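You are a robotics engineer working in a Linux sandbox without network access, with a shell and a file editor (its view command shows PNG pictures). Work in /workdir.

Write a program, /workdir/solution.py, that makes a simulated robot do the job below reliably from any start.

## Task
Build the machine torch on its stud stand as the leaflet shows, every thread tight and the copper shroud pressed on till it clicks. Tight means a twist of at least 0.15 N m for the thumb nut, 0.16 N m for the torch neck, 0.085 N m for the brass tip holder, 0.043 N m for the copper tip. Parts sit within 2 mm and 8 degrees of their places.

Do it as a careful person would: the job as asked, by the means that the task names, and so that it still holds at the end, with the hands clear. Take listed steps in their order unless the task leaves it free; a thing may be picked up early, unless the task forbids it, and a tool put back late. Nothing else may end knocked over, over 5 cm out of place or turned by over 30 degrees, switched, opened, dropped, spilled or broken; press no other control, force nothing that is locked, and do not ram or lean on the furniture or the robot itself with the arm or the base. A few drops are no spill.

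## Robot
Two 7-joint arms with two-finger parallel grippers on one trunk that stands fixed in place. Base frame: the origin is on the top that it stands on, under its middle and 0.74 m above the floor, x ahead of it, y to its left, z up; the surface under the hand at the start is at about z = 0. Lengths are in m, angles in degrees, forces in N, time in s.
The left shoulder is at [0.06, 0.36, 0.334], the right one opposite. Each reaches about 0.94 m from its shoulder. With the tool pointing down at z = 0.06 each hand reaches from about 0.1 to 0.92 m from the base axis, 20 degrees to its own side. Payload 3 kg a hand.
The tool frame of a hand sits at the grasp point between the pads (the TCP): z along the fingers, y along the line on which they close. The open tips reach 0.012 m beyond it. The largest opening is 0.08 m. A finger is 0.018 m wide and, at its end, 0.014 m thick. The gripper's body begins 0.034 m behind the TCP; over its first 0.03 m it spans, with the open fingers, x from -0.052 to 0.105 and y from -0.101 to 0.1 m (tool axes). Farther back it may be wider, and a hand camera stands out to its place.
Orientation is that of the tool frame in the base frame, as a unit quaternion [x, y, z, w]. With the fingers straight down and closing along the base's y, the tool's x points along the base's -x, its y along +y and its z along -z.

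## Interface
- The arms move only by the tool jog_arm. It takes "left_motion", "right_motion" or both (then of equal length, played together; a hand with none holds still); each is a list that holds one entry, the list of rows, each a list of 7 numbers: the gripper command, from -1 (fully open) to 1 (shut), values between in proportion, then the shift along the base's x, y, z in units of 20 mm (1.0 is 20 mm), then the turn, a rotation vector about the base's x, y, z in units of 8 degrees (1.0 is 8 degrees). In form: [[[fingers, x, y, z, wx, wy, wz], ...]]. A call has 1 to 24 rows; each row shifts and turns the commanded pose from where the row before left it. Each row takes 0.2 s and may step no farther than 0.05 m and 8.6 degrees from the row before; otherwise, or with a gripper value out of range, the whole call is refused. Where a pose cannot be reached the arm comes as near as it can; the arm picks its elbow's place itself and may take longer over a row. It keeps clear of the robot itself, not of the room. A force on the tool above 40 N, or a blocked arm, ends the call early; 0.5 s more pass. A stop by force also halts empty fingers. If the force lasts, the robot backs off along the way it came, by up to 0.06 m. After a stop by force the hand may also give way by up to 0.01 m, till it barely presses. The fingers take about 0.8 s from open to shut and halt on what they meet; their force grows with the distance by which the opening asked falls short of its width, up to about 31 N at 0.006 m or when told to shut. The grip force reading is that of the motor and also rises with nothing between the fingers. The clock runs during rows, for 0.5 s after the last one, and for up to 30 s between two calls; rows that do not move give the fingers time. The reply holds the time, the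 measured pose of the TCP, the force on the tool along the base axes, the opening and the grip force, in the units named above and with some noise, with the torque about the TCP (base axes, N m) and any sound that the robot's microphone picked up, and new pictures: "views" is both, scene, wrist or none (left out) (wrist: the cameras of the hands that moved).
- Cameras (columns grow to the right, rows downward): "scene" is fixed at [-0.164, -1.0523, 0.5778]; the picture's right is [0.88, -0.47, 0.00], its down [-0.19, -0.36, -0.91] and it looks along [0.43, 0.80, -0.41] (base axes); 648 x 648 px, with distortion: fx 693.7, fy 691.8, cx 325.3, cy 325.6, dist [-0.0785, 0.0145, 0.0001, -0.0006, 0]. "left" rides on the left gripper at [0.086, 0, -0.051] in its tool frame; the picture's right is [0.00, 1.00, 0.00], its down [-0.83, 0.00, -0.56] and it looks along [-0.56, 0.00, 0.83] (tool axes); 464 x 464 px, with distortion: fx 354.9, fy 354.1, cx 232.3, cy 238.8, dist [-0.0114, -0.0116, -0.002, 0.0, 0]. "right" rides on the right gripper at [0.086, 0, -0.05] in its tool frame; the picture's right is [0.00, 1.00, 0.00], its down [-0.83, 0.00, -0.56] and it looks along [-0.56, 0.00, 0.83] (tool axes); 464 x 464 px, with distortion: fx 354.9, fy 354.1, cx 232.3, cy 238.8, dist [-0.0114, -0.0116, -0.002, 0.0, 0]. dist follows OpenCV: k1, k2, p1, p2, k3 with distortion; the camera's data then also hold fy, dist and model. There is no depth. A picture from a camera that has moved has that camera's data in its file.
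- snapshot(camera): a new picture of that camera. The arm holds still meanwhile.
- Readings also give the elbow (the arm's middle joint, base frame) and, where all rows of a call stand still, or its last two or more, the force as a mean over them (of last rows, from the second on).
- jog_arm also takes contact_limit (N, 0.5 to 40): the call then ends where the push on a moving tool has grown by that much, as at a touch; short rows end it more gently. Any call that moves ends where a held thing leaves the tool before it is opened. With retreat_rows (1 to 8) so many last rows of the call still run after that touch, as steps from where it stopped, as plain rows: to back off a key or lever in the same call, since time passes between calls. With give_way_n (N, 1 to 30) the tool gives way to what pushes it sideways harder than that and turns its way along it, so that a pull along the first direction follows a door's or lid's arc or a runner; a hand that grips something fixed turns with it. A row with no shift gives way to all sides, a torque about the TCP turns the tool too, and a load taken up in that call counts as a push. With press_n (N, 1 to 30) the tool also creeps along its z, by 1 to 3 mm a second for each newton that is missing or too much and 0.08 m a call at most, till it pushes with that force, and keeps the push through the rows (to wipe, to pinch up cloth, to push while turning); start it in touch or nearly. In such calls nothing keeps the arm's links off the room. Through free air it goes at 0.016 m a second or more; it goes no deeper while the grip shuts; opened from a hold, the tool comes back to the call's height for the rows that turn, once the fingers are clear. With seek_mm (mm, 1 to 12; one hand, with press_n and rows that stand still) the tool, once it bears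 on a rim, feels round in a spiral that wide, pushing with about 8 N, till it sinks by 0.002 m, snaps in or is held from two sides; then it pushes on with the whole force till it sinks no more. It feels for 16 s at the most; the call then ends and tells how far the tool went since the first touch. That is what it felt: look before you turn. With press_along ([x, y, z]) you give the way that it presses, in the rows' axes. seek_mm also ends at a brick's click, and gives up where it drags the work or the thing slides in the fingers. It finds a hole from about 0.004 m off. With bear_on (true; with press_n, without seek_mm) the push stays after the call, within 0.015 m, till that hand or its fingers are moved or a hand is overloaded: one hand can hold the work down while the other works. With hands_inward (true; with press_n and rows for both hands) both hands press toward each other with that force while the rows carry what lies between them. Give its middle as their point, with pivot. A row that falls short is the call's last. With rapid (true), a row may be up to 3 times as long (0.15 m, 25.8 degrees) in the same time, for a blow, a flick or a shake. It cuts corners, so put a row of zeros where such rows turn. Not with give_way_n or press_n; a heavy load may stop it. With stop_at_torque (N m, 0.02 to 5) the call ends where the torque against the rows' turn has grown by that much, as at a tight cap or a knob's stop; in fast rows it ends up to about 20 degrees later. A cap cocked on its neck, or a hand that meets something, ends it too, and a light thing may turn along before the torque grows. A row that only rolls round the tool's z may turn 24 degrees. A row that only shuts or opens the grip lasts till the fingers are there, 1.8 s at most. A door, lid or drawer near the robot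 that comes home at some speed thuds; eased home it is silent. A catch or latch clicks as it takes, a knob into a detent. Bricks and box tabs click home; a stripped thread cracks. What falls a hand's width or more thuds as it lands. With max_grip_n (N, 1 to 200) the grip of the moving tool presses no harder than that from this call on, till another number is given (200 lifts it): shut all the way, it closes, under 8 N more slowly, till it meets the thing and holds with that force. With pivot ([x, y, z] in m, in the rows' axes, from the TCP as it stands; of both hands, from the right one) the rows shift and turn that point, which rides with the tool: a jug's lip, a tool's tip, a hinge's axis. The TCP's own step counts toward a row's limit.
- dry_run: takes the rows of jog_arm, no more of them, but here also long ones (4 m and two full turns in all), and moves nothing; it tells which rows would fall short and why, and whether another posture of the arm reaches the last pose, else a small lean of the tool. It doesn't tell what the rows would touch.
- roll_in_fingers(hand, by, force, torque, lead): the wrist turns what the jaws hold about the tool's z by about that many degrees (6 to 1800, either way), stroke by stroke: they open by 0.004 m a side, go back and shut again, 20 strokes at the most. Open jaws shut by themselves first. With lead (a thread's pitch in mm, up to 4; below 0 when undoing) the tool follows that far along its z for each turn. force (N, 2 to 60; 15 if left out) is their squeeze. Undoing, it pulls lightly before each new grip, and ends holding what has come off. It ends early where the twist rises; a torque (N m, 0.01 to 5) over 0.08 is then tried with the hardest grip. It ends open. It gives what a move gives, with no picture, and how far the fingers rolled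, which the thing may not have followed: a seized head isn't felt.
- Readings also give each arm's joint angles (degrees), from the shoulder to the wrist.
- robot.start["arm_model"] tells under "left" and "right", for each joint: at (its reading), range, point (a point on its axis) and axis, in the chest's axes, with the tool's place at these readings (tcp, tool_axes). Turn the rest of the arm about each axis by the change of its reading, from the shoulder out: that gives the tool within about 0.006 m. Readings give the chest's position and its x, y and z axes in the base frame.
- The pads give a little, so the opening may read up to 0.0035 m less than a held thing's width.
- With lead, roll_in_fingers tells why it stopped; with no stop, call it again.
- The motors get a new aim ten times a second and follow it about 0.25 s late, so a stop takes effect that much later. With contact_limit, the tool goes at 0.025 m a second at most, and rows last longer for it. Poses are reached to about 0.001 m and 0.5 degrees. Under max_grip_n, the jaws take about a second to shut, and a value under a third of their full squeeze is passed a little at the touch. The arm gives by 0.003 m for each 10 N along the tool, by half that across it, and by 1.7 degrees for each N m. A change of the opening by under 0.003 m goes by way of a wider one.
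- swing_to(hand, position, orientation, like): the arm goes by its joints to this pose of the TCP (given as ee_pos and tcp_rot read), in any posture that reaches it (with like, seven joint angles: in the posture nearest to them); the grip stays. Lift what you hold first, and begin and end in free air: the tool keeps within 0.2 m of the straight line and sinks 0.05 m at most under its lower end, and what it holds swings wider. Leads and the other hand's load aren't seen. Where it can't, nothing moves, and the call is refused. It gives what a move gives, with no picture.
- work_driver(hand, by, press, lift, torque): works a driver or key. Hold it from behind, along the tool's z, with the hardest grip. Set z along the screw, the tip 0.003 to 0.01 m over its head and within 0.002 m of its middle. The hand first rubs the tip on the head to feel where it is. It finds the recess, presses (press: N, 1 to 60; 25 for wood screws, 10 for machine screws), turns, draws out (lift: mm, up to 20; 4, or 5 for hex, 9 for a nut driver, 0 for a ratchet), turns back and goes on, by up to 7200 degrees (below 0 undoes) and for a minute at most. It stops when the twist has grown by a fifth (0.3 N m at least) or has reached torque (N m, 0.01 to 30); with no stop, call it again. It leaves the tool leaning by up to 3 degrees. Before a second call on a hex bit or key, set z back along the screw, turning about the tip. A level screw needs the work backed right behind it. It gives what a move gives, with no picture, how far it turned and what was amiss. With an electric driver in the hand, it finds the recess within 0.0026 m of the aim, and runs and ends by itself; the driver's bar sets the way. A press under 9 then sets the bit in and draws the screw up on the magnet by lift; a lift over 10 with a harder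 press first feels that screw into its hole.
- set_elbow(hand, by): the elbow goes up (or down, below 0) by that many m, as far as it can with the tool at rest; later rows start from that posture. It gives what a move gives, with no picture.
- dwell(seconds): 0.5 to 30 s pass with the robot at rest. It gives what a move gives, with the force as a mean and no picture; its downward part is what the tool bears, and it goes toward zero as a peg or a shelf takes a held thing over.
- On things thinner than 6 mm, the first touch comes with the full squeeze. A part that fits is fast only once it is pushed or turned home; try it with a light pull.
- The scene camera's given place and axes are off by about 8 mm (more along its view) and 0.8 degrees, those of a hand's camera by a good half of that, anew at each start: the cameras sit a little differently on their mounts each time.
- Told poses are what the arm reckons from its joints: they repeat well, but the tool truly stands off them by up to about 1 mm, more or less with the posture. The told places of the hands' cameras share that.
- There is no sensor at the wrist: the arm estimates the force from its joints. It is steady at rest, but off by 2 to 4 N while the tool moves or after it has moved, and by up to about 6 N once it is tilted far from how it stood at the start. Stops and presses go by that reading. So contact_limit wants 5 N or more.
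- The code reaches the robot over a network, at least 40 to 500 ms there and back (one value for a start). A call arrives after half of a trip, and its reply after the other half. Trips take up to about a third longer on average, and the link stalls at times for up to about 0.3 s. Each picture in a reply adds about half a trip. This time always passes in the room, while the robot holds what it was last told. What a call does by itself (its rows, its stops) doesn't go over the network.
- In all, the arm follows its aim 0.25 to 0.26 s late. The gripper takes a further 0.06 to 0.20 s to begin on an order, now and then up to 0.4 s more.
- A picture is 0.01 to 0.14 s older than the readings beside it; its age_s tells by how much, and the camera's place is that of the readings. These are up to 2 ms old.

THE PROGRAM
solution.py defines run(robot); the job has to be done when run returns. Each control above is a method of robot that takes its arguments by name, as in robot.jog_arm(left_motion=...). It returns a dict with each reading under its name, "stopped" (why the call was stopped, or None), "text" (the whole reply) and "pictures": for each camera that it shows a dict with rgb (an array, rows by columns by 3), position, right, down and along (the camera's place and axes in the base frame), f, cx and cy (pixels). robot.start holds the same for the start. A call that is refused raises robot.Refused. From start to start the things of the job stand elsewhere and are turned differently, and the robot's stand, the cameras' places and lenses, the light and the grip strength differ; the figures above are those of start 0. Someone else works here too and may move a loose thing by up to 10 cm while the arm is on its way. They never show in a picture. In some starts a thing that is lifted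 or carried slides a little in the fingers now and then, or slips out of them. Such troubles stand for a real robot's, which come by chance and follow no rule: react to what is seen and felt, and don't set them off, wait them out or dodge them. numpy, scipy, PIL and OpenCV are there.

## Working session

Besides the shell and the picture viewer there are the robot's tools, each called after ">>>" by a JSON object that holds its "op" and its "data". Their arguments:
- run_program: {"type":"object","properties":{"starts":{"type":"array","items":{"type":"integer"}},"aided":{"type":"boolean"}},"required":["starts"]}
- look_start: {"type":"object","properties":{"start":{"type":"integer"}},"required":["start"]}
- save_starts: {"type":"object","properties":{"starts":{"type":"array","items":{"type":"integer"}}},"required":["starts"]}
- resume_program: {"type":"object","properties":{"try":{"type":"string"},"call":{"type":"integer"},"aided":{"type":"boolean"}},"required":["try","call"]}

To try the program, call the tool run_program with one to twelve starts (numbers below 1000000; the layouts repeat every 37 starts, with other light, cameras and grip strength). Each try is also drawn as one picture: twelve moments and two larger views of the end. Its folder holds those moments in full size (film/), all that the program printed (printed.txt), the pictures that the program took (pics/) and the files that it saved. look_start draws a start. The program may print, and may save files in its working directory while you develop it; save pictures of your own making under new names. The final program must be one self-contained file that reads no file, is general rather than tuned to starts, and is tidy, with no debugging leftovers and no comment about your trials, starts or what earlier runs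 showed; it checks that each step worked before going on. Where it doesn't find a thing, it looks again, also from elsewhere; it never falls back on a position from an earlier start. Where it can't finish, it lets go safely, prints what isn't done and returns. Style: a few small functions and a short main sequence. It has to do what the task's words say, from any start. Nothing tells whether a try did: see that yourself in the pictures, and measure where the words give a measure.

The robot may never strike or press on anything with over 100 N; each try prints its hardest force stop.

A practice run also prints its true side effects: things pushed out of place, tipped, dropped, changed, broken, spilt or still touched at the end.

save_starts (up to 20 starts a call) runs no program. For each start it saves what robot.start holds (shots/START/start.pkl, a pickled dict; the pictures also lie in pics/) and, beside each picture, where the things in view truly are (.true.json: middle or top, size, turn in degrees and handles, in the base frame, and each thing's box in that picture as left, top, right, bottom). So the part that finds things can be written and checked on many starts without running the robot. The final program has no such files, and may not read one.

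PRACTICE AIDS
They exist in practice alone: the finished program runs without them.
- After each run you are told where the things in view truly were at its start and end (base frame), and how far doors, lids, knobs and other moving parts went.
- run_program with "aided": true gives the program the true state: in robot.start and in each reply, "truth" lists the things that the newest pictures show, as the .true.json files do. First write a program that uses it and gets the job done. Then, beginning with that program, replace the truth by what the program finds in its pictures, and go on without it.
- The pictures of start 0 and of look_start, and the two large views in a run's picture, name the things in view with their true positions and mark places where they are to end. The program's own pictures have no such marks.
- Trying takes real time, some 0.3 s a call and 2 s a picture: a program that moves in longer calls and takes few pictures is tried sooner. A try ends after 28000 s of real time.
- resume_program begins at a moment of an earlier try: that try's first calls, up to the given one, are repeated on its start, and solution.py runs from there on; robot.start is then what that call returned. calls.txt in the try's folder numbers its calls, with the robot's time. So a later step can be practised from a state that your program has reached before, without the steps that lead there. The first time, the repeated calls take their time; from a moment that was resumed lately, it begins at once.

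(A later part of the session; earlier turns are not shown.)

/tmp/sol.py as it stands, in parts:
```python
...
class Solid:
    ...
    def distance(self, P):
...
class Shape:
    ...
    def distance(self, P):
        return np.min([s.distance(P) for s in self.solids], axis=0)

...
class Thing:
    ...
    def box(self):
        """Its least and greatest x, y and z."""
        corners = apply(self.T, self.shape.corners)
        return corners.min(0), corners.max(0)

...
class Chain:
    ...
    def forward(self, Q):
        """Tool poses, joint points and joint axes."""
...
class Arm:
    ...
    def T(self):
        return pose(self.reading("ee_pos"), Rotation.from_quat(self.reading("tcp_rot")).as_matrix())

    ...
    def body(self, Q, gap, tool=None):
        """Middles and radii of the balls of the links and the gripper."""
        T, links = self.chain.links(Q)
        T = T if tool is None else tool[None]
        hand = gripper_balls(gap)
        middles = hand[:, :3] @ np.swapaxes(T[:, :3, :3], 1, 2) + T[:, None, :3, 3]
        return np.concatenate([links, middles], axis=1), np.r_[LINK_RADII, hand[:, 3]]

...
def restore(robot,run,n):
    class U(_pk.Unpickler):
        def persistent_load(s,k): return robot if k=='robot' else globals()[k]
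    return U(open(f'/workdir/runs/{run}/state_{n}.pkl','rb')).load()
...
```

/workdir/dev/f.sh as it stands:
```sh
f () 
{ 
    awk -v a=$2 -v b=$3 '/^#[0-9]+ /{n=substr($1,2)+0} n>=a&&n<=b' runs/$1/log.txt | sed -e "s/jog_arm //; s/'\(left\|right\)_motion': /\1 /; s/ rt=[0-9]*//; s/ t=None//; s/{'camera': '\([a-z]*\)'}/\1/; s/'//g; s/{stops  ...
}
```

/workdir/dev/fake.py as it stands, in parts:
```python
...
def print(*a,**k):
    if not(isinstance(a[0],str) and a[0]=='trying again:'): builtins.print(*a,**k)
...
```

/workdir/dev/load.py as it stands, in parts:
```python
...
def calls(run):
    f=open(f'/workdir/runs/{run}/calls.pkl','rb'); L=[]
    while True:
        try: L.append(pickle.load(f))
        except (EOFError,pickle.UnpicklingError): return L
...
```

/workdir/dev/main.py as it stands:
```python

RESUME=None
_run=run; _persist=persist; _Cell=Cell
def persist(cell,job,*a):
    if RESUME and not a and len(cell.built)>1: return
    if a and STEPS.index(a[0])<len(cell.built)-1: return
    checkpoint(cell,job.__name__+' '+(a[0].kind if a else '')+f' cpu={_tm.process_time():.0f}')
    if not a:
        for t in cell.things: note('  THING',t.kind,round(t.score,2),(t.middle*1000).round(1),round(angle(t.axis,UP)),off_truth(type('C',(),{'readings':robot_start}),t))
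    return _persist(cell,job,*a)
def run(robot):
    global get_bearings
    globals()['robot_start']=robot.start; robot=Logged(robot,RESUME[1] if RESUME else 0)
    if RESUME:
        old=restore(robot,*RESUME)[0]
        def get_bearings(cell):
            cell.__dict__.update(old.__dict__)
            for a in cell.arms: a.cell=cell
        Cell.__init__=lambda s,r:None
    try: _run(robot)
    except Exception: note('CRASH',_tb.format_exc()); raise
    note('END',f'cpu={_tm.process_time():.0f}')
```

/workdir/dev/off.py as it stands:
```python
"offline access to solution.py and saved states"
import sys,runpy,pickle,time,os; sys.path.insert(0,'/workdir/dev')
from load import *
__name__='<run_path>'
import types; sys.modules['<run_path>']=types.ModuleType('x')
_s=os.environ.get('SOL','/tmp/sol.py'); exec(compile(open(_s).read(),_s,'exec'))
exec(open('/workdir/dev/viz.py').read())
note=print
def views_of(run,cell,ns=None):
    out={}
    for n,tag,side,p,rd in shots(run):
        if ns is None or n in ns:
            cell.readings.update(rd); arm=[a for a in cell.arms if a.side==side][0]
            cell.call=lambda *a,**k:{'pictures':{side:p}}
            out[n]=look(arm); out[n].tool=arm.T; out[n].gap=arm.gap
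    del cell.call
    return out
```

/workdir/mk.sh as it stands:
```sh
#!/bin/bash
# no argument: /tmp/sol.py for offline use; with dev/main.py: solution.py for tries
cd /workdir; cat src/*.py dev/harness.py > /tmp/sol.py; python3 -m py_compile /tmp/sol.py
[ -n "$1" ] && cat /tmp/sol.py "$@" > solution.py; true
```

```bash
cd /workdir; . dev/f.sh; f 030_start95 700 775 330; grep -a "^#" runs/030_start95/log.txt | sed -n '722,723p' | cut -c1-1000
```

```text
#700 t=1092.5 {left 1x[0.228, 0.003, -0.002, -0.887, 0.0, -0.0, 0.01], contact_limit: 10} p=[0.2715, -0.3259, 0.0273] F=[3.1, -0.6, 0.5] M=[-0.02, 0.33, 0.07] g=0.031 0.0N  {head pan, tilt: [5.0, 57.4]} 
#701 t=1093.7 {left 1x[0.228, 0.0, 0.0, -0.6, -0.0, -0.0, -0.0], contact_limit: 8} p=[0.2725, -0.3261, 0.0157] F=[2.3, -0.2, 0.0] M=[-0.09, 0.29, 0.04] g=0.031 0.0N  {head pan, tilt: [5.0, 57.4]} 
#702 t=1094.7 {left 1x[1.0, 0.0, 0.0, 0.0, 0.0, 0.0, 0.0], max_grip_n: 25} p=[0.2725, -0.3261, 0.0157] F=[2.4, -0.2, -0.2] M=[-0.09, 0.31, 0.03] g=0.0212 23.2N  {head pan, tilt: [5.0, 57.4]} 
#703 t=1095.8 {left 2x[1.0, 0.003, 0.001, 0.382, -0.0, -0.01, 0.0]} p=[0.272, -0.3254, 0.0302] F=[1.6, -1.1, -1.5] M=[-0.14, 0.14, -0.11] g=0.0212 22.7N  {head pan, tilt: [5.0, 57.4]} 
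#704 t=1096.8 {left 1x[1.0, -0.004, 0.0, 1.5, 0.0, 0.0, 0.0]} p=[0.2721, -0.3264, 0.061] F=[2.7, 0.2, -0.5] M=[-0.11, 0.16, 0.05] g=0.0212 23.1N  {head pan, tilt: [5.0, 57.4]} 
#705 snapshot left   
   check_grip 0.53 0.61 [-0.  -0.5 -1.4] [ 0.  -0.6 -1.7] -1.3  <1 -1 1 t90/90>
   ends [np.float64(0.73), np.float64(0.21)]
#706 t=1100.5 swing_to left[17, 20, 54, 109, -19, 60, -196] p=[0.2974, -0.1969, 0.2808] F=[3.1, -1.7, -0.8] M=[-0.03, 0.12, 0.03] g=0.0212 22.7N  {head pan, tilt: [5.0, 57.4]} 
#707 t=1104.2 swing_to left[15, 21, 25, 128, 26, 77, -92] p=[0.2946, 0.0293, 0.144] F=[3.1, 1.2, 3.5] M=[-0.24, -0.09, -0.02] g=0.0209 23.4N  {head pan, tilt: [5.0, 57.4]} 
#708 t=1107.5 swing_to left[13, 21, -4, 147, 70, 95, 11] p=[0.3175, 0.1156, 0.1551] F=[4.4, 1.9, 4.1] M=[0.13, -0.29, -0.22] g=0.0209 23.0N  {head pan, tilt: [5.0, 57.4]} 
#709 t=1108.6 swing_to left[13, 29, -3, 144, 71, 94, 7] p=[0.3177, 0.1159, 0.1149] F=[5.8, 2.0, 4.2] M=[0.08, -0.16, -0.45] g=0.0209 22.9N  {head pan, tilt: [5.0, 57.4]} 
PUT thumb nut left [ 12.  29.  -3. 144.  70.  94.   7.]
#710 t=1109.5 {left 1x[1.0, 0.0, 0.0, -0.0, -0.0, 0.0, -0.0]} p=[0.3175, 0.1159, 0.1149] F=[6.1, 1.9, 4.2] M=[0.08, -0.17, -0.49] g=0.0209 23.1N  {head pan, tilt: [5.0, 57.4]} 
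#711 t=1111.4 swing_to left[13, 29, -3, 144, 70, 94, 52] p=[0.3172, 0.1153, 0.1145] F=[4.6, 3.0, 2.9] M=[0.0, -0.2, -0.31] g=0.0209 23.0N  {head pan, tilt: [5.0, 57.4]} 
#712 snapshot left   
#713 t=1113.5 swing_to left[13, 29, -3, 144, 70, 94, 7] p=[0.3173, 0.1155, 0.1145] F=[5.1, 3.6, 4.1] M=[0.24, -0.3, -0.33] g=0.0209 23.3N  {head pan, tilt: [5.0, 57.4]} 
#714 t=1114.4 {left 1x[1.0, 0.008, -0.007, 0.019, 0.028, 0.004, 0.02]} p=[0.3173, 0.1155, 0.1145] F=[5.5, 3.8, 4.8] M=[0.23, -0.33, -0.42] g=0.0209 22.7N  {head pan, tilt: [5.0, 57.4]} 
#715 snapshot left   
   check_grip 0.11 0.58 [1.3 0.2 0. ] [-2.7 -0.2 -3. ] -6.6 TURNED <2 1 0 t7/1>
   aim 2 0.55 [0.7 0.1 0.1] [-0.   -0.    0.01]
#716 t=1116.2 {left 2x[1.0, -0.639, -1.134, 0.064, -0.36, 0.206, 0.001]} p=[0.292, 0.0702, 0.1178] F=[5.1, 4.0, 4.1] M=[0.32, -0.37, -0.18] g=0.0209 23.5N  {head pan, tilt: [5.0, 57.4]} 
#717 t=1117.1 {left 1x[1.0, 0.0, 0.0, -0.8, 0.0, 0.0, 0.0]} p=[0.2923, 0.0699, 0.1013] F=[5.2, 2.1, 3.5] M=[0.13, -0.25, -0.36] g=0.0209 23.1N  {head pan, tilt: [5.0, 57.4]} 
#718 snapshot left   
   check_grip 0.46 0.4 [1.  0.2 0.1] [0.5 0.2 0.6] 3.0  <1 1 1 t0/7>
   aim 3 0.55 [ 0.7 -0.  -0. ] [-0.   -0.   -0.05]
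#719 t=1118.9 {left 1x[1.0, 0.003, -0.011, -0.154, -0.0, 0.0, -0.008]} p=[0.2921, 0.0701, 0.0986] F=[5.4, 2.1, 4.0] M=[0.14, -0.32, -0.34] g=0.0209 22.7N  {head pan, tilt: [5.0, 57.4]} 
#720 t=1120.2 {left 4x[1.0, 0.0, 0.0, -0.104, 0.0, 0.0, 0.0], contact_limit: 6} p=[0.2922, 0.0701, 0.0958] F=[5.5, 4.3, 5.1] M=[0.09, -0.41, -0.33] g=0.0209 23.3N STOP 3 (left hand): TOUCH {head pan, tilt: [5.0, 57.4]} 
#721 t=1121.1 {left 1x[1, 0, 0, 0, 0, 0, 0]} p=[0.292, 0.0701, 0.0958] F=[5.4, 4.3, 4.9] M=[0.09, -0.41, -0.37] g=0.0209 23.1N  {head pan, tilt: [5.0, 57.4]} 
   lower 10.5 of 10.4 [-0.1  0.5]
#722 t=1123.2 {left 2x[1, 0, 0, 0, 0, 0, 0], press_n: 8, seek_mm: 3, press_along: [0, 0, -1]} p=[0.2928, 0.0717, 0.093] F=[5.3, 3.0, 4.3] M=[0.08, -0.41, -0.29] g=0.0209 23.3N STOP 2 (left hand): the arm was blocked (hand on something outside) {the left tool went since the first touch: [0.0001, 0.0006, -0.001], the left wrist le
#723 t=1124.0 {left 1x[1, 0, 0, 0, 0, 0, 0]} p=[0.2927, 0.0716, 0.0931] F=[5.3, 3.2, 4.2] M=[0.09, -0.42, -0.3] g=0.0209 23.0N  {head pan, tilt: [5.0, 57.4], hardest press of base, trunk or arm so far: 43 N, stops so far: 1} 
#724 snapshot left   
   check_grip 0.47 0.5 [ 0.8 -0.   0.1] [ 0.5 -0.1  0.2] -0.0  <2 2 2 t0/7>
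   sought 7.8 [0.7 1.9]
#725 t=1125.5 {left 2x[1, 0, 0, 0, 0, 0, 0], press_n: 8, seek_mm: 3, press_along: [0, 0, -1]} p=[0.2929, 0.0716, 0.093] F=[4.9, 3.4, 4.1] M=[0.08, -0.41, -0.23] g=0.0209 23.0N STOP 2 (left hand): the arm was blocked (hand on something outside) {the left wrist leant on something, up to 44 N: , head pan, tilt: [5.0, 57.4], hardest
#726 t=1126.4 {left 1x[1, 0, 0, 0, 0, 0, 0]} p=[0.2929, 0.0716, 0.0931] F=[4.8, 3.2, 4.4] M=[0.07, -0.42, -0.23] g=0.0209 22.7N  {the left wrist leant on something, up to 7 N: , head pan, tilt: [5.0, 57.4], hardest press of base, trunk or arm so far: 43 N, stops so far: 2} 
#727 snapshot left   
   check_grip 0.49 0.55 [0.8 0.  0.1] [0.5 0.  0.3] 0.0  <1 2 2 t0/7>
   sought 7.8 [0.9 1.9]
#728 t=1128.0 {left 3x[1.0, 0.0, 0.0, 0.411, -0.005, 0.001, -0.005]} p=[0.2924, 0.0716, 0.1169] F=[4.5, 0.6, 2.6] M=[0.07, -0.3, -0.48] g=0.0209 23.0N  {the left wrist leant on something, up to 7 N: , head pan, tilt: [5.0, 57.4], hardest press of base, trunk or arm so far: 43 N, stops so far: 2} 
#729 t=1129.1 {left 2x[1.0, 0.57, 1.017, -0.143, 0.002, 0.018, 0.004]} p=[0.3156, 0.112, 0.1119] F=[6.1, 2.3, 4.1] M=[0.1, -0.32, -0.41] g=0.0209 22.7N  {head pan, tilt: [5.0, 57.4], hardest press of base, trunk or arm so far: 43 N, stops so far: 2} 
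#730 snapshot left   
   check_grip 0.47 0.47 [-1.9  0.1 -0. ] [-1.9  0.1 -0.1] -0.9  <2 2 1 t0/7>
   aim 1 0.51 [ 0.4 -0.4 -0.1] [ 0.   -0.    0.11]
#731 t=1130.7 {left 2x[1.0, -0.596, -1.07, 0.186, -0.0, 0.0, 0.007]} p=[0.2917, 0.0692, 0.1193] F=[4.8, 4.6, 4.3] M=[0.3, -0.28, -0.13] g=0.0205 22.5N  {head pan, tilt: [5.0, 57.4], hardest press of base, trunk or arm so far: 43 N, stops so far: 2} 
#732 t=1131.5 {left 1x[1.0, 0.0, 0.0, -0.8, -0.0, 0.0, -0.0]} p=[0.2924, 0.0696, 0.1028] F=[5.9, 3.2, 5.6] M=[0.38, -0.5, -0.27] g=0.0205 22.9N  {head pan, tilt: [5.0, 57.4], hardest press of base, trunk or arm so far: 43 N, stops so far: 2} 
#733 snapshot left   
   check_grip 0.44 0.47 [0.6 0.1 0.1] [0.3 0.1 0.3] 0.3  <2 2 1 t0/7>
   aim 2 0.46 [ 0.7 -0.2  0.2] [ 0.   -0.    0.14]
#734 t=1133.1 {left 1x[1.0, 0.012, 0.011, -0.133, -0.0, 0.0, 0.005]} p=[0.2921, 0.0693, 0.1004] F=[5.6, 2.9, 5.5] M=[0.32, -0.42, -0.25] g=0.0205 23.1N  {head pan, tilt: [5.0, 57.4], hardest press of base, trunk or arm so far: 43 N, stops so far: 2} 
#735 t=1134.3 {left 4x[1.0, 0.0, 0.0, -0.1, 0.0, 0.0, 0.0], contact_limit: 6} p=[0.2919, 0.0693, 0.0986] F=[6.1, 3.6, 7.0] M=[0.19, -0.47, -0.29] g=0.0209 22.9N STOP 3 (left hand): TOUCH {head pan, tilt: [5.0, 57.4], hardest press of base, trunk or arm so far: 43 N, stops so far: 2} 
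#736 t=1135.2 {left 1x[1, 0, 0, 0, 0, 0, 0]} p=[0.292, 0.0693, 0.0987] F=[5.9, 3.4, 6.6] M=[0.21, -0.48, -0.28] g=0.0209 23.2N  {head pan, tilt: [5.0, 57.4], hardest press of base, trunk or arm so far: 43 N, stops so far: 2} 
   lower 11.3 of 10.4 [-0.  -0.4]
#737 t=1139.9 {left 2x[1, 0, 0, 0, 0, 0, 0], press_n: 8, seek_mm: 3, press_along: [0, 0, -1]} p=[0.2933, 0.072, 0.0928] F=[2.3, 1.3, 4.5] M=[0.18, -0.3, -0.27] g=0.0209 23.1N STOP 2 (left hand): the arm was blocked (hand on something outside) {the left tool went since the first touch: [0.0012, 0.0026, -0.0058], the left wrist le
#738 t=1140.9 {left 1x[1, 0, 0, 0, 0, 0, 0]} p=[0.2933, 0.072, 0.0929] F=[2.5, 1.8, 4.9] M=[0.18, -0.32, -0.23] g=0.0209 23.4N  {the left wrist leant on something, up to 10 N: , head pan, tilt: [5.0, 57.4], hardest press of base, trunk or arm so far: 43 N, stops so far: 3} 
#739 snapshot left   
   check_grip 0.42 0.47 [ 0.3 -0.2  0. ] [ 0.5 -0.2 -0.1] -2.3  <2 1 1 t0/5>
   sought 5.5 [1.4 2.2]
#740 t=1142.6 {left 8x[1.0, 0.0, 0.0, -0.05, 0.0, 0.0, 0.0], contact_limit: 12} p=[0.2933, 0.0719, 0.0928] F=[2.7, 1.7, 5.1] M=[0.21, -0.35, -0.24] g=0.0209 23.1N STOP 4 (left hand): the arm was blocked (hand on something outside) {the left wrist leant on something, up to 48 N: , head pan, tilt: [5.0, 57.4], hardest press of bas
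#741 t=1143.5 {left 1x[1, 0, 0, 0, 0, 0, 0]} p=[0.2933, 0.0719, 0.0929] F=[2.6, 1.7, 5.2] M=[0.2, -0.33, -0.25] g=0.0209 22.8N  {the left wrist leant on something, up to 11 N: , head pan, tilt: [5.0, 57.4], hardest press of base, trunk or arm so far: 47 N, stops so far: 4} 
   lower 5.5
#742 t=1144.6 {left 2x[1, 0, 0, 0, 0, 0, 0], press_n: 8, seek_mm: 3, press_along: [0, 0, -1]} p=[0.2933, 0.0719, 0.0929] F=[2.8, 1.8, 5.1] M=[0.22, -0.37, -0.26] g=0.0209 23.2N STOP 2 (left hand): the arm was blocked (hand on something outside) {the left wrist leant on something, up to 47 N: , head pan, tilt: [5.0, 57.4], hardes
#743 t=1145.5 {left 1x[1, 0, 0, 0, 0, 0, 0]} p=[0.2933, 0.0719, 0.0929] F=[2.7, 2.1, 5.1] M=[0.19, -0.36, -0.27] g=0.0209 23.4N  {the left wrist leant on something, up to 10 N: , head pan, tilt: [5.0, 57.4], hardest press of base, trunk or arm so far: 47 N, stops so far: 5} 
#744 snapshot left   
   check_grip 0.43 0.43 [0.4 0.  0. ] [0.  0.  0.3] 0.8  <2 2 1 t0/5>
   sought 5.5 [1.4 2.1]
#745 t=1147.2 {left 8x[1.0, 0.0, 0.0, -0.05, 0.0, 0.0, 0.0], contact_limit: 12} p=[0.2933, 0.0719, 0.0929] F=[3.4, 2.1, 4.8] M=[0.22, -0.39, -0.29] g=0.0209 22.7N STOP 4 (left hand): the arm was blocked (hand on something outside) {the left wrist leant on something, up to 47 N: , head pan, tilt: [5.0, 57.4], hardest press of bas
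#746 t=1148.1 {left 1x[1, 0, 0, 0, 0, 0, 0]} p=[0.2933, 0.0719, 0.093] F=[3.1, 2.2, 5.3] M=[0.22, -0.36, -0.25] g=0.0209 22.7N  {the left wrist leant on something, up to 9 N: , head pan, tilt: [5.0, 57.4], hardest press of base, trunk or arm so far: 47 N, stops so far: 6} 
   lower 5.6
#747 t=1149.3 {left 3x[1.0, 0.0, 0.0, 0.444, 0.0, 0.0, 0.0]} p=[0.2928, 0.0718, 0.1192] F=[5.6, 3.1, 4.6] M=[0.2, -0.42, -0.53] g=0.0209 23.1N  {the left wrist leant on something, up to 8 N: , head pan, tilt: [5.0, 57.4], hardest press of base, trunk or arm so far: 47 N, stops so far: 6} 
#748 t=1150.4 {left 2x[1.0, 0.561, 1.015, -0.143, -0.006, 0.02, -0.003]} p=[0.3155, 0.1125, 0.1138] F=[4.9, 1.1, 4.1] M=[0.02, -0.38, -0.29] g=0.0209 23.1N  {head pan, tilt: [5.0, 57.4], hardest press of base, trunk or arm so far: 47 N, stops so far: 6} 
#749 snapshot left   
   check_grip 0.45 0.49 [0.3 0.2 0. ] [ 0.5  0.2 -0.1] -2.7  <2 2 1 t0/5>
   aim 1 0.53 [ 0.4 -0.7 -0. ] [ 0.   -0.    0.13]
#750 t=1152.0 {left 2x[1.0, -0.598, -1.081, 0.143, -0.0, 0.0, 0.008]} p=[0.2914, 0.0696, 0.1188] F=[6.1, 2.4, 5.6] M=[0.26, -0.34, -0.47] g=0.0209 23.1N  {head pan, tilt: [5.0, 57.4], hardest press of base, trunk or arm so far: 47 N, stops so far: 6} 
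#751 t=1152.8 {left 1x[1.0, 0.0, 0.0, -0.8, -0.0, -0.0, -0.0]} p=[0.2919, 0.0693, 0.1032] F=[5.3, 1.8, 5.1] M=[0.23, -0.44, -0.39] g=0.0209 23.0N  {head pan, tilt: [5.0, 57.4], hardest press of base, trunk or arm so far: 47 N, stops so far: 6} 
#752 snapshot left   
   check_grip 0.41 0.42 [0.2 0.  0. ] [0.1 0.  0.1] -1.4  <2 2 1 t0/5>
   aim 2 0.47 [ 0.6 -0.4  0.2] [ 0.   -0.    0.15]
#753 t=1154.4 {left 1x[1.0, 0.007, 0.014, -0.141, -0.0, 0.0, 0.003]} p=[0.2916, 0.0693, 0.1008] F=[5.0, 1.6, 4.9] M=[0.24, -0.46, -0.43] g=0.0209 22.4N  {head pan, tilt: [5.0, 57.4], hardest press of base, trunk or arm so far: 47 N, stops so far: 6} 
#754 t=1155.8 {left 4x[1.0, 0.0, 0.0, -0.106, 0.0, 0.0, 0.0], contact_limit: 6} p=[0.2916, 0.0693, 0.0984] F=[4.2, 2.2, 6.5] M=[0.18, -0.39, -0.27] g=0.0209 22.7N STOP 3 (left hand): TOUCH {head pan, tilt: [5.0, 57.4], hardest press of base, trunk or arm so far: 47 N, stops so far: 6} 
#755 t=1156.7 {left 1x[1, 0, 0, 0, 0, 0, 0]} p=[0.2916, 0.0693, 0.0984] F=[4.0, 2.4, 5.9] M=[0.18, -0.38, -0.27] g=0.0209 23.3N  {head pan, tilt: [5.0, 57.4], hardest press of base, trunk or arm so far: 47 N, stops so far: 6} 
   lower 11.1 of 10.4 [-0.3 -0.2]
#756 t=1161.5 {left 2x[1, 0, 0, 0, 0, 0, 0], press_n: 8, seek_mm: 3, press_along: [0, 0, -1]} p=[0.2927, 0.0721, 0.0932] F=[3.6, 2.4, 3.3] M=[0.14, -0.29, -0.24] g=0.0209 23.2N STOP 2 (left hand): the arm was blocked (hand on something outside) {the left tool went since the first touch: [0.0012, 0.0029, -0.0052], the left wrist 
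#757 t=1162.4 {left 1x[1, 0, 0, 0, 0, 0, 0]} p=[0.2927, 0.0721, 0.0932] F=[3.8, 2.4, 3.5] M=[0.15, -0.31, -0.28] g=0.0209 23.1N  {the left wrist leant on something, up to 5 N: , head pan, tilt: [5.0, 57.4], hardest press of base, trunk or arm so far: 47 N, stops so far: 7} 
#758 snapshot left   
   check_grip 0.46 0.49 [-0.4 -0.4 -0. ] [ 0.1 -0.3 -0.4] -3.8  <1 1 -0 t1/3>
   sought 5.9 [1.1 2.4]
#759 t=1164.2 {left 8x[1.0, 0.0, 0.0, -0.052, 0.0, 0.0, 0.0], contact_limit: 12} p=[0.2929, 0.0718, 0.0929] F=[2.0, 2.1, 2.9] M=[0.14, -0.23, -0.24] g=0.0209 22.8N STOP 4 (left hand): the arm was blocked (hand on something outside) {the left wrist leant on something, up to 47 N: , head pan, tilt: [5.0, 57.4], hardest press of ba
#760 t=1165.0 {left 1x[1, 0, 0, 0, 0, 0, 0]} p=[0.293, 0.0718, 0.093] F=[2.1, 2.3, 3.2] M=[0.15, -0.23, -0.25] g=0.0209 22.8N  {the left wrist leant on something, up to 11 N: , head pan, tilt: [5.0, 57.4], hardest press of base, trunk or arm so far: 47 N, stops so far: 8} 
   lower 5.7
#761 t=1166.1 {left 2x[1, 0, 0, 0, 0, 0, 0], press_n: 8, seek_mm: 3, press_along: [0, 0, -1]} p=[0.293, 0.0718, 0.093] F=[2.7, 2.4, 3.0] M=[0.17, -0.21, -0.27] g=0.0209 23.3N STOP 2 (left hand): the arm was blocked (hand on something outside) {the left wrist leant on something, up to 42 N: , head pan, tilt: [5.0, 57.4], hardest 
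#762 t=1167.0 {left 1x[1, 0, 0, 0, 0, 0, 0]} p=[0.293, 0.0718, 0.093] F=[2.7, 2.6, 3.4] M=[0.19, -0.23, -0.24] g=0.0209 23.4N  {the left wrist leant on something, up to 10 N: , head pan, tilt: [5.0, 57.4], hardest press of base, trunk or arm so far: 47 N, stops so far: 9} 
#763 snapshot left   
   check_grip 0.44 0.5 [-0.4 -0.   0. ] [ 0.1  0.  -0.4] -3.7  <1 2 1 t0/3>
   sought 5.7 [1.4 2.1]
#764 t=1168.7 {left 8x[1.0, 0.0, 0.0, -0.051, 0.0, 0.0, 0.0], contact_limit: 12} p=[0.293, 0.0717, 0.093] F=[2.9, 2.8, 3.2] M=[0.2, -0.27, -0.24] g=0.0209 22.2N STOP 4 (left hand): the arm was blocked (hand on something outside) {the left wrist leant on something, up to 47 N: , head pan, tilt: [5.0, 57.4], hardest press of base,
#765 t=1169.6 {left 1x[1, 0, 0, 0, 0, 0, 0]} p=[0.293, 0.0717, 0.0931] F=[2.8, 2.6, 3.6] M=[0.22, -0.29, -0.27] g=0.0209 22.5N  {the left wrist leant on something, up to 9 N: , head pan, tilt: [5.0, 57.4], hardest press of base, trunk or arm so far: 47 N, stops so far: 10} 
   lower 5.8
#766 t=1170.8 {left 3x[1.0, 0.0, 0.0, 0.443, -0.002, 0.003, 0.002]} p=[0.2925, 0.0716, 0.1192] F=[5.7, 1.2, 2.7] M=[0.14, -0.34, -0.45] g=0.0209 22.9N  {the left wrist leant on something, up to 7 N: , head pan, tilt: [5.0, 57.4], hardest press of base, trunk or arm so far: 47 N, stops so far: 10} 
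MISHAP the thumb nut does not go on
#767 t=1172.5 swing_to left[11, 24, 5, 148, 76, 96, 8] p=[0.292, 0.0714, 0.1585] F=[5.2, 2.4, 3.6] M=[0.17, -0.34, -0.47] g=0.0209 23.1N  {head pan, tilt: [5.0, 57.4], hardest press of base, trunk or arm so far: 47 N, stops so far: 10} 
#768 t=1175.2 swing_to left[36, 11, -1, 144, 8, 31, 27] p=[0.4253, 0.1047, 0.0999] F=[3.2, 0.8, 0.1] M=[-0.18, 0.24, -0.15] g=0.0209 22.8N  {head pan, tilt: [5.0, 57.4], hardest press of base, trunk or arm so far: 47 N, stops so far: 10} 
#769 t=1176.2 swing_to left[35, 18, -1, 143, 9, 25, 26] p=[0.4261, 0.1045, 0.06] F=[3.2, -0.5, 0.8] M=[0.02, 0.23, 0.06] g=0.0209 23.0N  {head pan, tilt: [5.0, 57.4], hardest press of base, trunk or arm so far: 47 N, stops so far: 10} 
#770 t=1178.1 {left 3x[1.0, -0.001, 0.0, -0.55, 0.0, 0.0, 0.0], contact_limit: 8} p=[0.4256, 0.1046, 0.0266] F=[2.1, -0.4, 1.1] M=[-0.2, 0.14, -0.07] g=0.0209 23.3N  {head pan, tilt: [5.0, 57.4], hardest press of base, trunk or arm so far: 47 N, stops so far: 10} 
#771 t=1179.4 {left 3x[1.0, 0.0, 0.0, -0.111, 0.0, 0.0, 0.0], contact_limit: 6} p=[0.4258, 0.1044, 0.0204] F=[1.0, 0.0, 0.5] M=[-0.24, 0.0, -0.09] g=0.0209 22.6N  {head pan, tilt: [5.0, 57.4], hardest press of base, trunk or arm so far: 47 N, stops so far: 10} 
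#772 t=1181.8 {left 8x[1.0, 0.0, 0.0, -0.05, 0.0, 0.0, 0.0], contact_limit: 6} p=[0.4257, 0.1045, 0.0148] F=[1.2, -0.2, 1.2] M=[-0.26, 0.1, 0.0] g=0.0209 23.0N STOP 8 (left hand): TOUCH {head pan, tilt: [5.0, 57.4], hardest press of base, trunk or arm so far: 47 N, stops so far: 10} 
#773 t=1182.6 {left 1x[1, 0, 0, 0, 0, 0, 0]} p=[0.4257, 0.1045, 0.0148] F=[1.5, -0.3, 0.9] M=[-0.24, 0.09, -0.02] g=0.0209 23.2N  {head pan, tilt: [5.0, 57.4], hardest press of base, trunk or arm so far: 47 N, stops so far: 10} 
#774 t=1184.5 {left 1x[0.228, 0.0, 0.0, 0.0, 0.0, 0.0, 0.0]} p=[0.4257, 0.1045, 0.0147] F=[1.8, -0.4, 0.7] M=[-0.23, 0.12, 0.01] g=0.0306 0.1N  {head pan, tilt: [5.0, 57.4], hardest press of base, trunk or arm so far: 47 N, stops so far: 10} 
#775 t=1185.7 {left 2x[0.228, 0.043, -0.0, 0.372, 0.0, 0.0, 0.0]} p=[0.4276, 0.1045, 0.0305] F=[1.9, 0.3, -0.9] M=[-0.22, 0.17, -0.14] g=0.0306 0.0N  {head pan, tilt: [5.0, 57.4], hardest press of base, trunk or arm so far: 47 N, stops so far: 10} 
#722 t=1123.2 rt=1800 jog_arm {'left_motion': '2x[1, 0, 0, 0, 0, 0, 0]', 'press_n': 8, 'seek_mm': 3, 'press_along': [0, 0, -1]} p=[0.2928, 0.0717, 0.093] F=[5.3, 3.0, 4.3] M=[0.08, -0.41, -0.29] g=0.0209 23.3N STOP 2 (left hand): the arm was blocked (hand on something outside) {'the left tool went since the first touch': [0.0001, 0.0006, -0.001], 'the left wrist leant on something, up to 44 N': '', 'head pan, tilt': [5.0, 57.4], 'hardest press of base, trunk or arm so far': '43 N', 'stops so far': 1} 
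#723 t=1124.0 rt=1801 jog_arm {'left_motion': '1x[1, 0, 0, 0, 0, 0, 0]'} p=[0.2927, 0.0716, 0.0931] F=[5.3, 3.2, 4.2] M=[0.09, -0.42, -0.3] g=0.0209 23.0N  {'head pan, tilt': [5.0, 57.4], 'hardest press of base, trunk or arm so far': '43 N', 'stops so far': 1} 
```

```bash
cd /workdir; ./mk.sh; ls runs/030_start95/state_*; cat dev/load.py; cat > /tmp/t.py <<'E'
exec(open('/workdir/dev/off.py').read())
run='030_start95'
import glob
ns=sorted(int(f.split('_')[-1][:-4]) for f in glob.glob(f'/workdir/runs/{run}/state_*.pkl'))
n=max(k for k in ns if k<700); print(n)
cell=restore(None,run,n)
C=calls(run)
for i in (720,722,735,740):
    c=C[i-1]
    print(type(c), len(c))
    break
E
python3 /tmp/t.py
```

```text
runs/030_start95/state_1016.pkl
runs/030_start95/state_1065.pkl
runs/030_start95/state_1173.pkl
runs/030_start95/state_1222.pkl
runs/030_start95/state_1326.pkl
runs/030_start95/state_149.pkl
runs/030_start95/state_190.pkl
runs/030_start95/state_238.pkl
runs/030_start95/state_297.pkl
runs/030_start95/state_353.pkl
runs/030_start95/state_444.pkl
runs/030_start95/state_484.pkl
runs/030_start95/state_622.pkl
runs/030_start95/state_912.pkl
runs/030_start95/state_95.pkl
import pickle,re,numpy as np
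def calls(run):
    f=open(f'/workdir/runs/{run}/calls.pkl','rb'); L=[]
    while True:
        try: L.append(pickle.load(f))
        except (EOFError,pickle.UnpicklingError): return L
def shots(run):
    "snapshots: (call number, tag line, side, picture, readings)"
    L=calls(run); tags={}; tag=''
    for l in open(f'/workdir/runs/{run}/log.txt'):
        m=re.match(r'#(\d+) ',l)
        if m: tags[int(m.group(1))]=tag
        elif not l.startswith('#'): tag=l.strip()
    rd={}; out=[]
    for n,c in enumerate(L):
        name,kw,r=c[:3]
        if len(c)>3: n=c[3]
        if isinstance(r,str): continue
        rd={**rd,**r}
        if name=='snapshot': out.append((n,tags.get(n,''),kw['camera'],r['pictures'][kw['camera']],rd))
    return out
622
<class 'tuple'> 4
```

```bash
cd /workdir; cat > /tmp/t.py <<'E'
exec(open('/workdir/dev/off.py').read())
run='030_start95'
cell=restore(None,run,622)
C={c[3]:c for c in calls(run) if not isinstance(c[2],str)}
for i in (720,722,735,740):
    cell.readings.update(C[i][2])
    arm=cell.arms[0]
    P,r=arm.body(arm.q,arm.gap)
    P=P[0]
    print(i,arm.q,arm.T[:3,2].round(2),arm.T[:3,0].round(2))
    for k in range(10,len(P)):
        if r[k]>0.02:
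            ds=[(t.distance(P[k][None],0.2)[0]-r[k],t.kind) for t in cell.things]+[(P[k,2]-r[k],'table')]
            d=min(ds)
            if d[0]<0.03: print('  ',k,(P[k]*1000).round(),r[k],round(d[0]*1000,1),d[1])
    _,Pj,A=arm.chain.forward(arm.q)
    print((Pj[0,4:]*1000).round(),A[0,4:].round(2))
for t in cell.things: print(t.kind,(t.middle*1000).round(),(t.box[1][2]*1000).round())
E
python3 /tmp/t.py; ls runs/030_start95 runs/030_start95/film | head -60
```

```text
runs/030_start95:
calls.pkl
calls.txt
film
film.png
log.txt
pics
printed.txt
solution.py
state_1016.pkl
state_1065.pkl
state_1173.pkl
state_1222.pkl
state_1326.pkl
state_149.pkl
state_190.pkl
state_238.pkl
state_297.pkl
state_353.pkl
state_444.pkl
state_484.pkl
state_622.pkl
state_912.pkl
state_95.pkl

runs/030_start95/film:
00_0s.png
01_47s.png
02_98s.png
03_190s.png
04_299s.png
05_459s.png
06_744s.png
07_917s.png
08_1128s.png
09_1391s.png
10_1715s.png
11_2037s.pngTraceback (most recent call last):
  File "/tmp/t.py", line 6, in <module>
    cell.readings.update(C[i][2])
    ^^^^^^^^^^^^^
AttributeError: 'tuple' object has no attribute 'readings'
```

```bash
cd /workdir; grep -n "def restore" -A22 dev/harness.py | head -50; sed -i 's/^cell=restore(None,run,622)/cell=restore(None,run,622)[0]/' /tmp/t.py; python3 /tmp/t.py
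```

```text
41:def restore(robot,run,n):
42-    class U(_pk.Unpickler):
43-        def persistent_load(s,k): return robot if k=='robot' else globals()[k]
44-    return U(open(f'/workdir/runs/{run}/state_{n}.pkl','rb')).load()
45-def note(*a): pass
46-def off_truth(cell,thing):
47-    T=[t for t in cell.readings.get('truth',[]) if t['name']==thing.kind]
48-    if not T: return ''
49-    t=min(T,key=lambda t:np.linalg.norm(np.array(t['centre'])-thing.middle)); d=(thing.middle-t['centre'])*1000
50-    return f"<{d[0]:.0f} {d[1]:.0f} {d[2]:.0f} t{angle(thing.axis,UP):.0f}/{t['tilt']}>"
720 [ 13.9  36.3   2.5 141.6  76.5  95.6   2.6] [-0.49 -0.86  0.11] [0.06 0.1  0.99]
   104 [323. 124.  88.] 0.023 29.9 neck plate
   122 [356. 183.  81.] 0.047 17.4 plate board
   123 [373. 213.  77.] 0.047 12.4 plate board
   124 [390. 243.  73.] 0.047 5.4 plate board
   125 [410. 277.  68.] 0.047 -2.3 plate board
[[395. 260. 159.]
 [395. 260. 159.]
 [341. 157.  84.]] [[-0.03  0.04  1.  ]
 [-0.87  0.49 -0.04]
 [ 0.49  0.86 -0.11]]
722 [ 13.8  36.7   2.5 141.3  76.2  95.5   2.1] [-0.49 -0.86  0.11] [0.05 0.1  0.99]
   104 [323. 125.  86.] 0.023 29.9 neck plate
   122 [357. 183.  79.] 0.047 15.2 plate board
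   123 [374. 213.  75.] 0.047 10.6 plate board
   124 [391. 243.  71.] 0.047 3.2 plate board
   125 [411. 278.  66.] 0.047 -4.1 plate board
[[396. 260. 157.]
 [396. 260. 157.]
 [342. 157.  82.]] [[-0.03  0.03  1.  ]
 [-0.87  0.49 -0.04]
 [ 0.49  0.86 -0.11]]
735 [ 13.   35.7   3.5 141.9  76.3  95.1   2.7] [-0.49 -0.86  0.11] [0.05 0.1  0.99]
   122 [356. 181.  84.] 0.047 20.9 plate board
   123 [373. 211.  80.] 0.047 15.6 plate board
   124 [391. 242.  76.] 0.047 8.9 plate board
   125 [410. 276.  72.] 0.047 0.8 plate board
[[395. 258. 163.]
 [395. 258. 163.]
 [341. 155.  87.]] [[-0.03  0.05  1.  ]
 [-0.87  0.49 -0.05]
 [ 0.49  0.86 -0.11]]
740 [ 12.6  36.8   3.4 141.2  75.7  94.9   2.3] [-0.49 -0.86  0.11] [0.05 0.1  0.99]
   122 [358. 184.  78.] 0.047 14.6 plate board
   123 [375. 214.  74.] 0.047 10.4 plate board
   124 [392. 245.  70.] 0.047 2.4 plate board
   125 [412. 279.  66.] 0.047 -4.1 plate board
[[397. 261. 157.]
 [397. 261. 157.]
 [343. 158.  82.]] [[-0.03  0.04  1.  ]
 [-0.87  0.49 -0.04]
 [ 0.49  0.86 -0.11]]
leaflet [623.  45.  93.] 260.0
robot's foot [ 60. 360.  50.] 100.0
robot's foot [  60. -360.   50.] 100.0
stand [291.  20.  42.] 84.0
neck board [ 338. -221.   10.] 21.0
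plate board [343. 287.  12.] 24.0
copper shroud [ 311. -292.   41.] 70.0
torch neck [ 413. -206.   54.] 96.0
copper tip [ 306. -211.   26.] 40.0
insulator ring [148.  45.   4.] 8.0
brass tip holder [168.  -7.  12.] 24.0
gas diffuser [366.  69.  10.] 19.0
thumb nut [ 272. -324.   11.] 22.0
insulating plate [291.  20.  26.] 29.0
spring housing [291.  20.  38.] 46.0
die spring [302.   1.  46.] 56.0
die spring [279.   1.  46.] 56.0
die spring [302.  39.  46.] 56.0
die spring [279.  39.  46.] 56.0
neck plate [291.  20.  64.] 83.0
thumb nut [291. -28.  75.] 82.0
```

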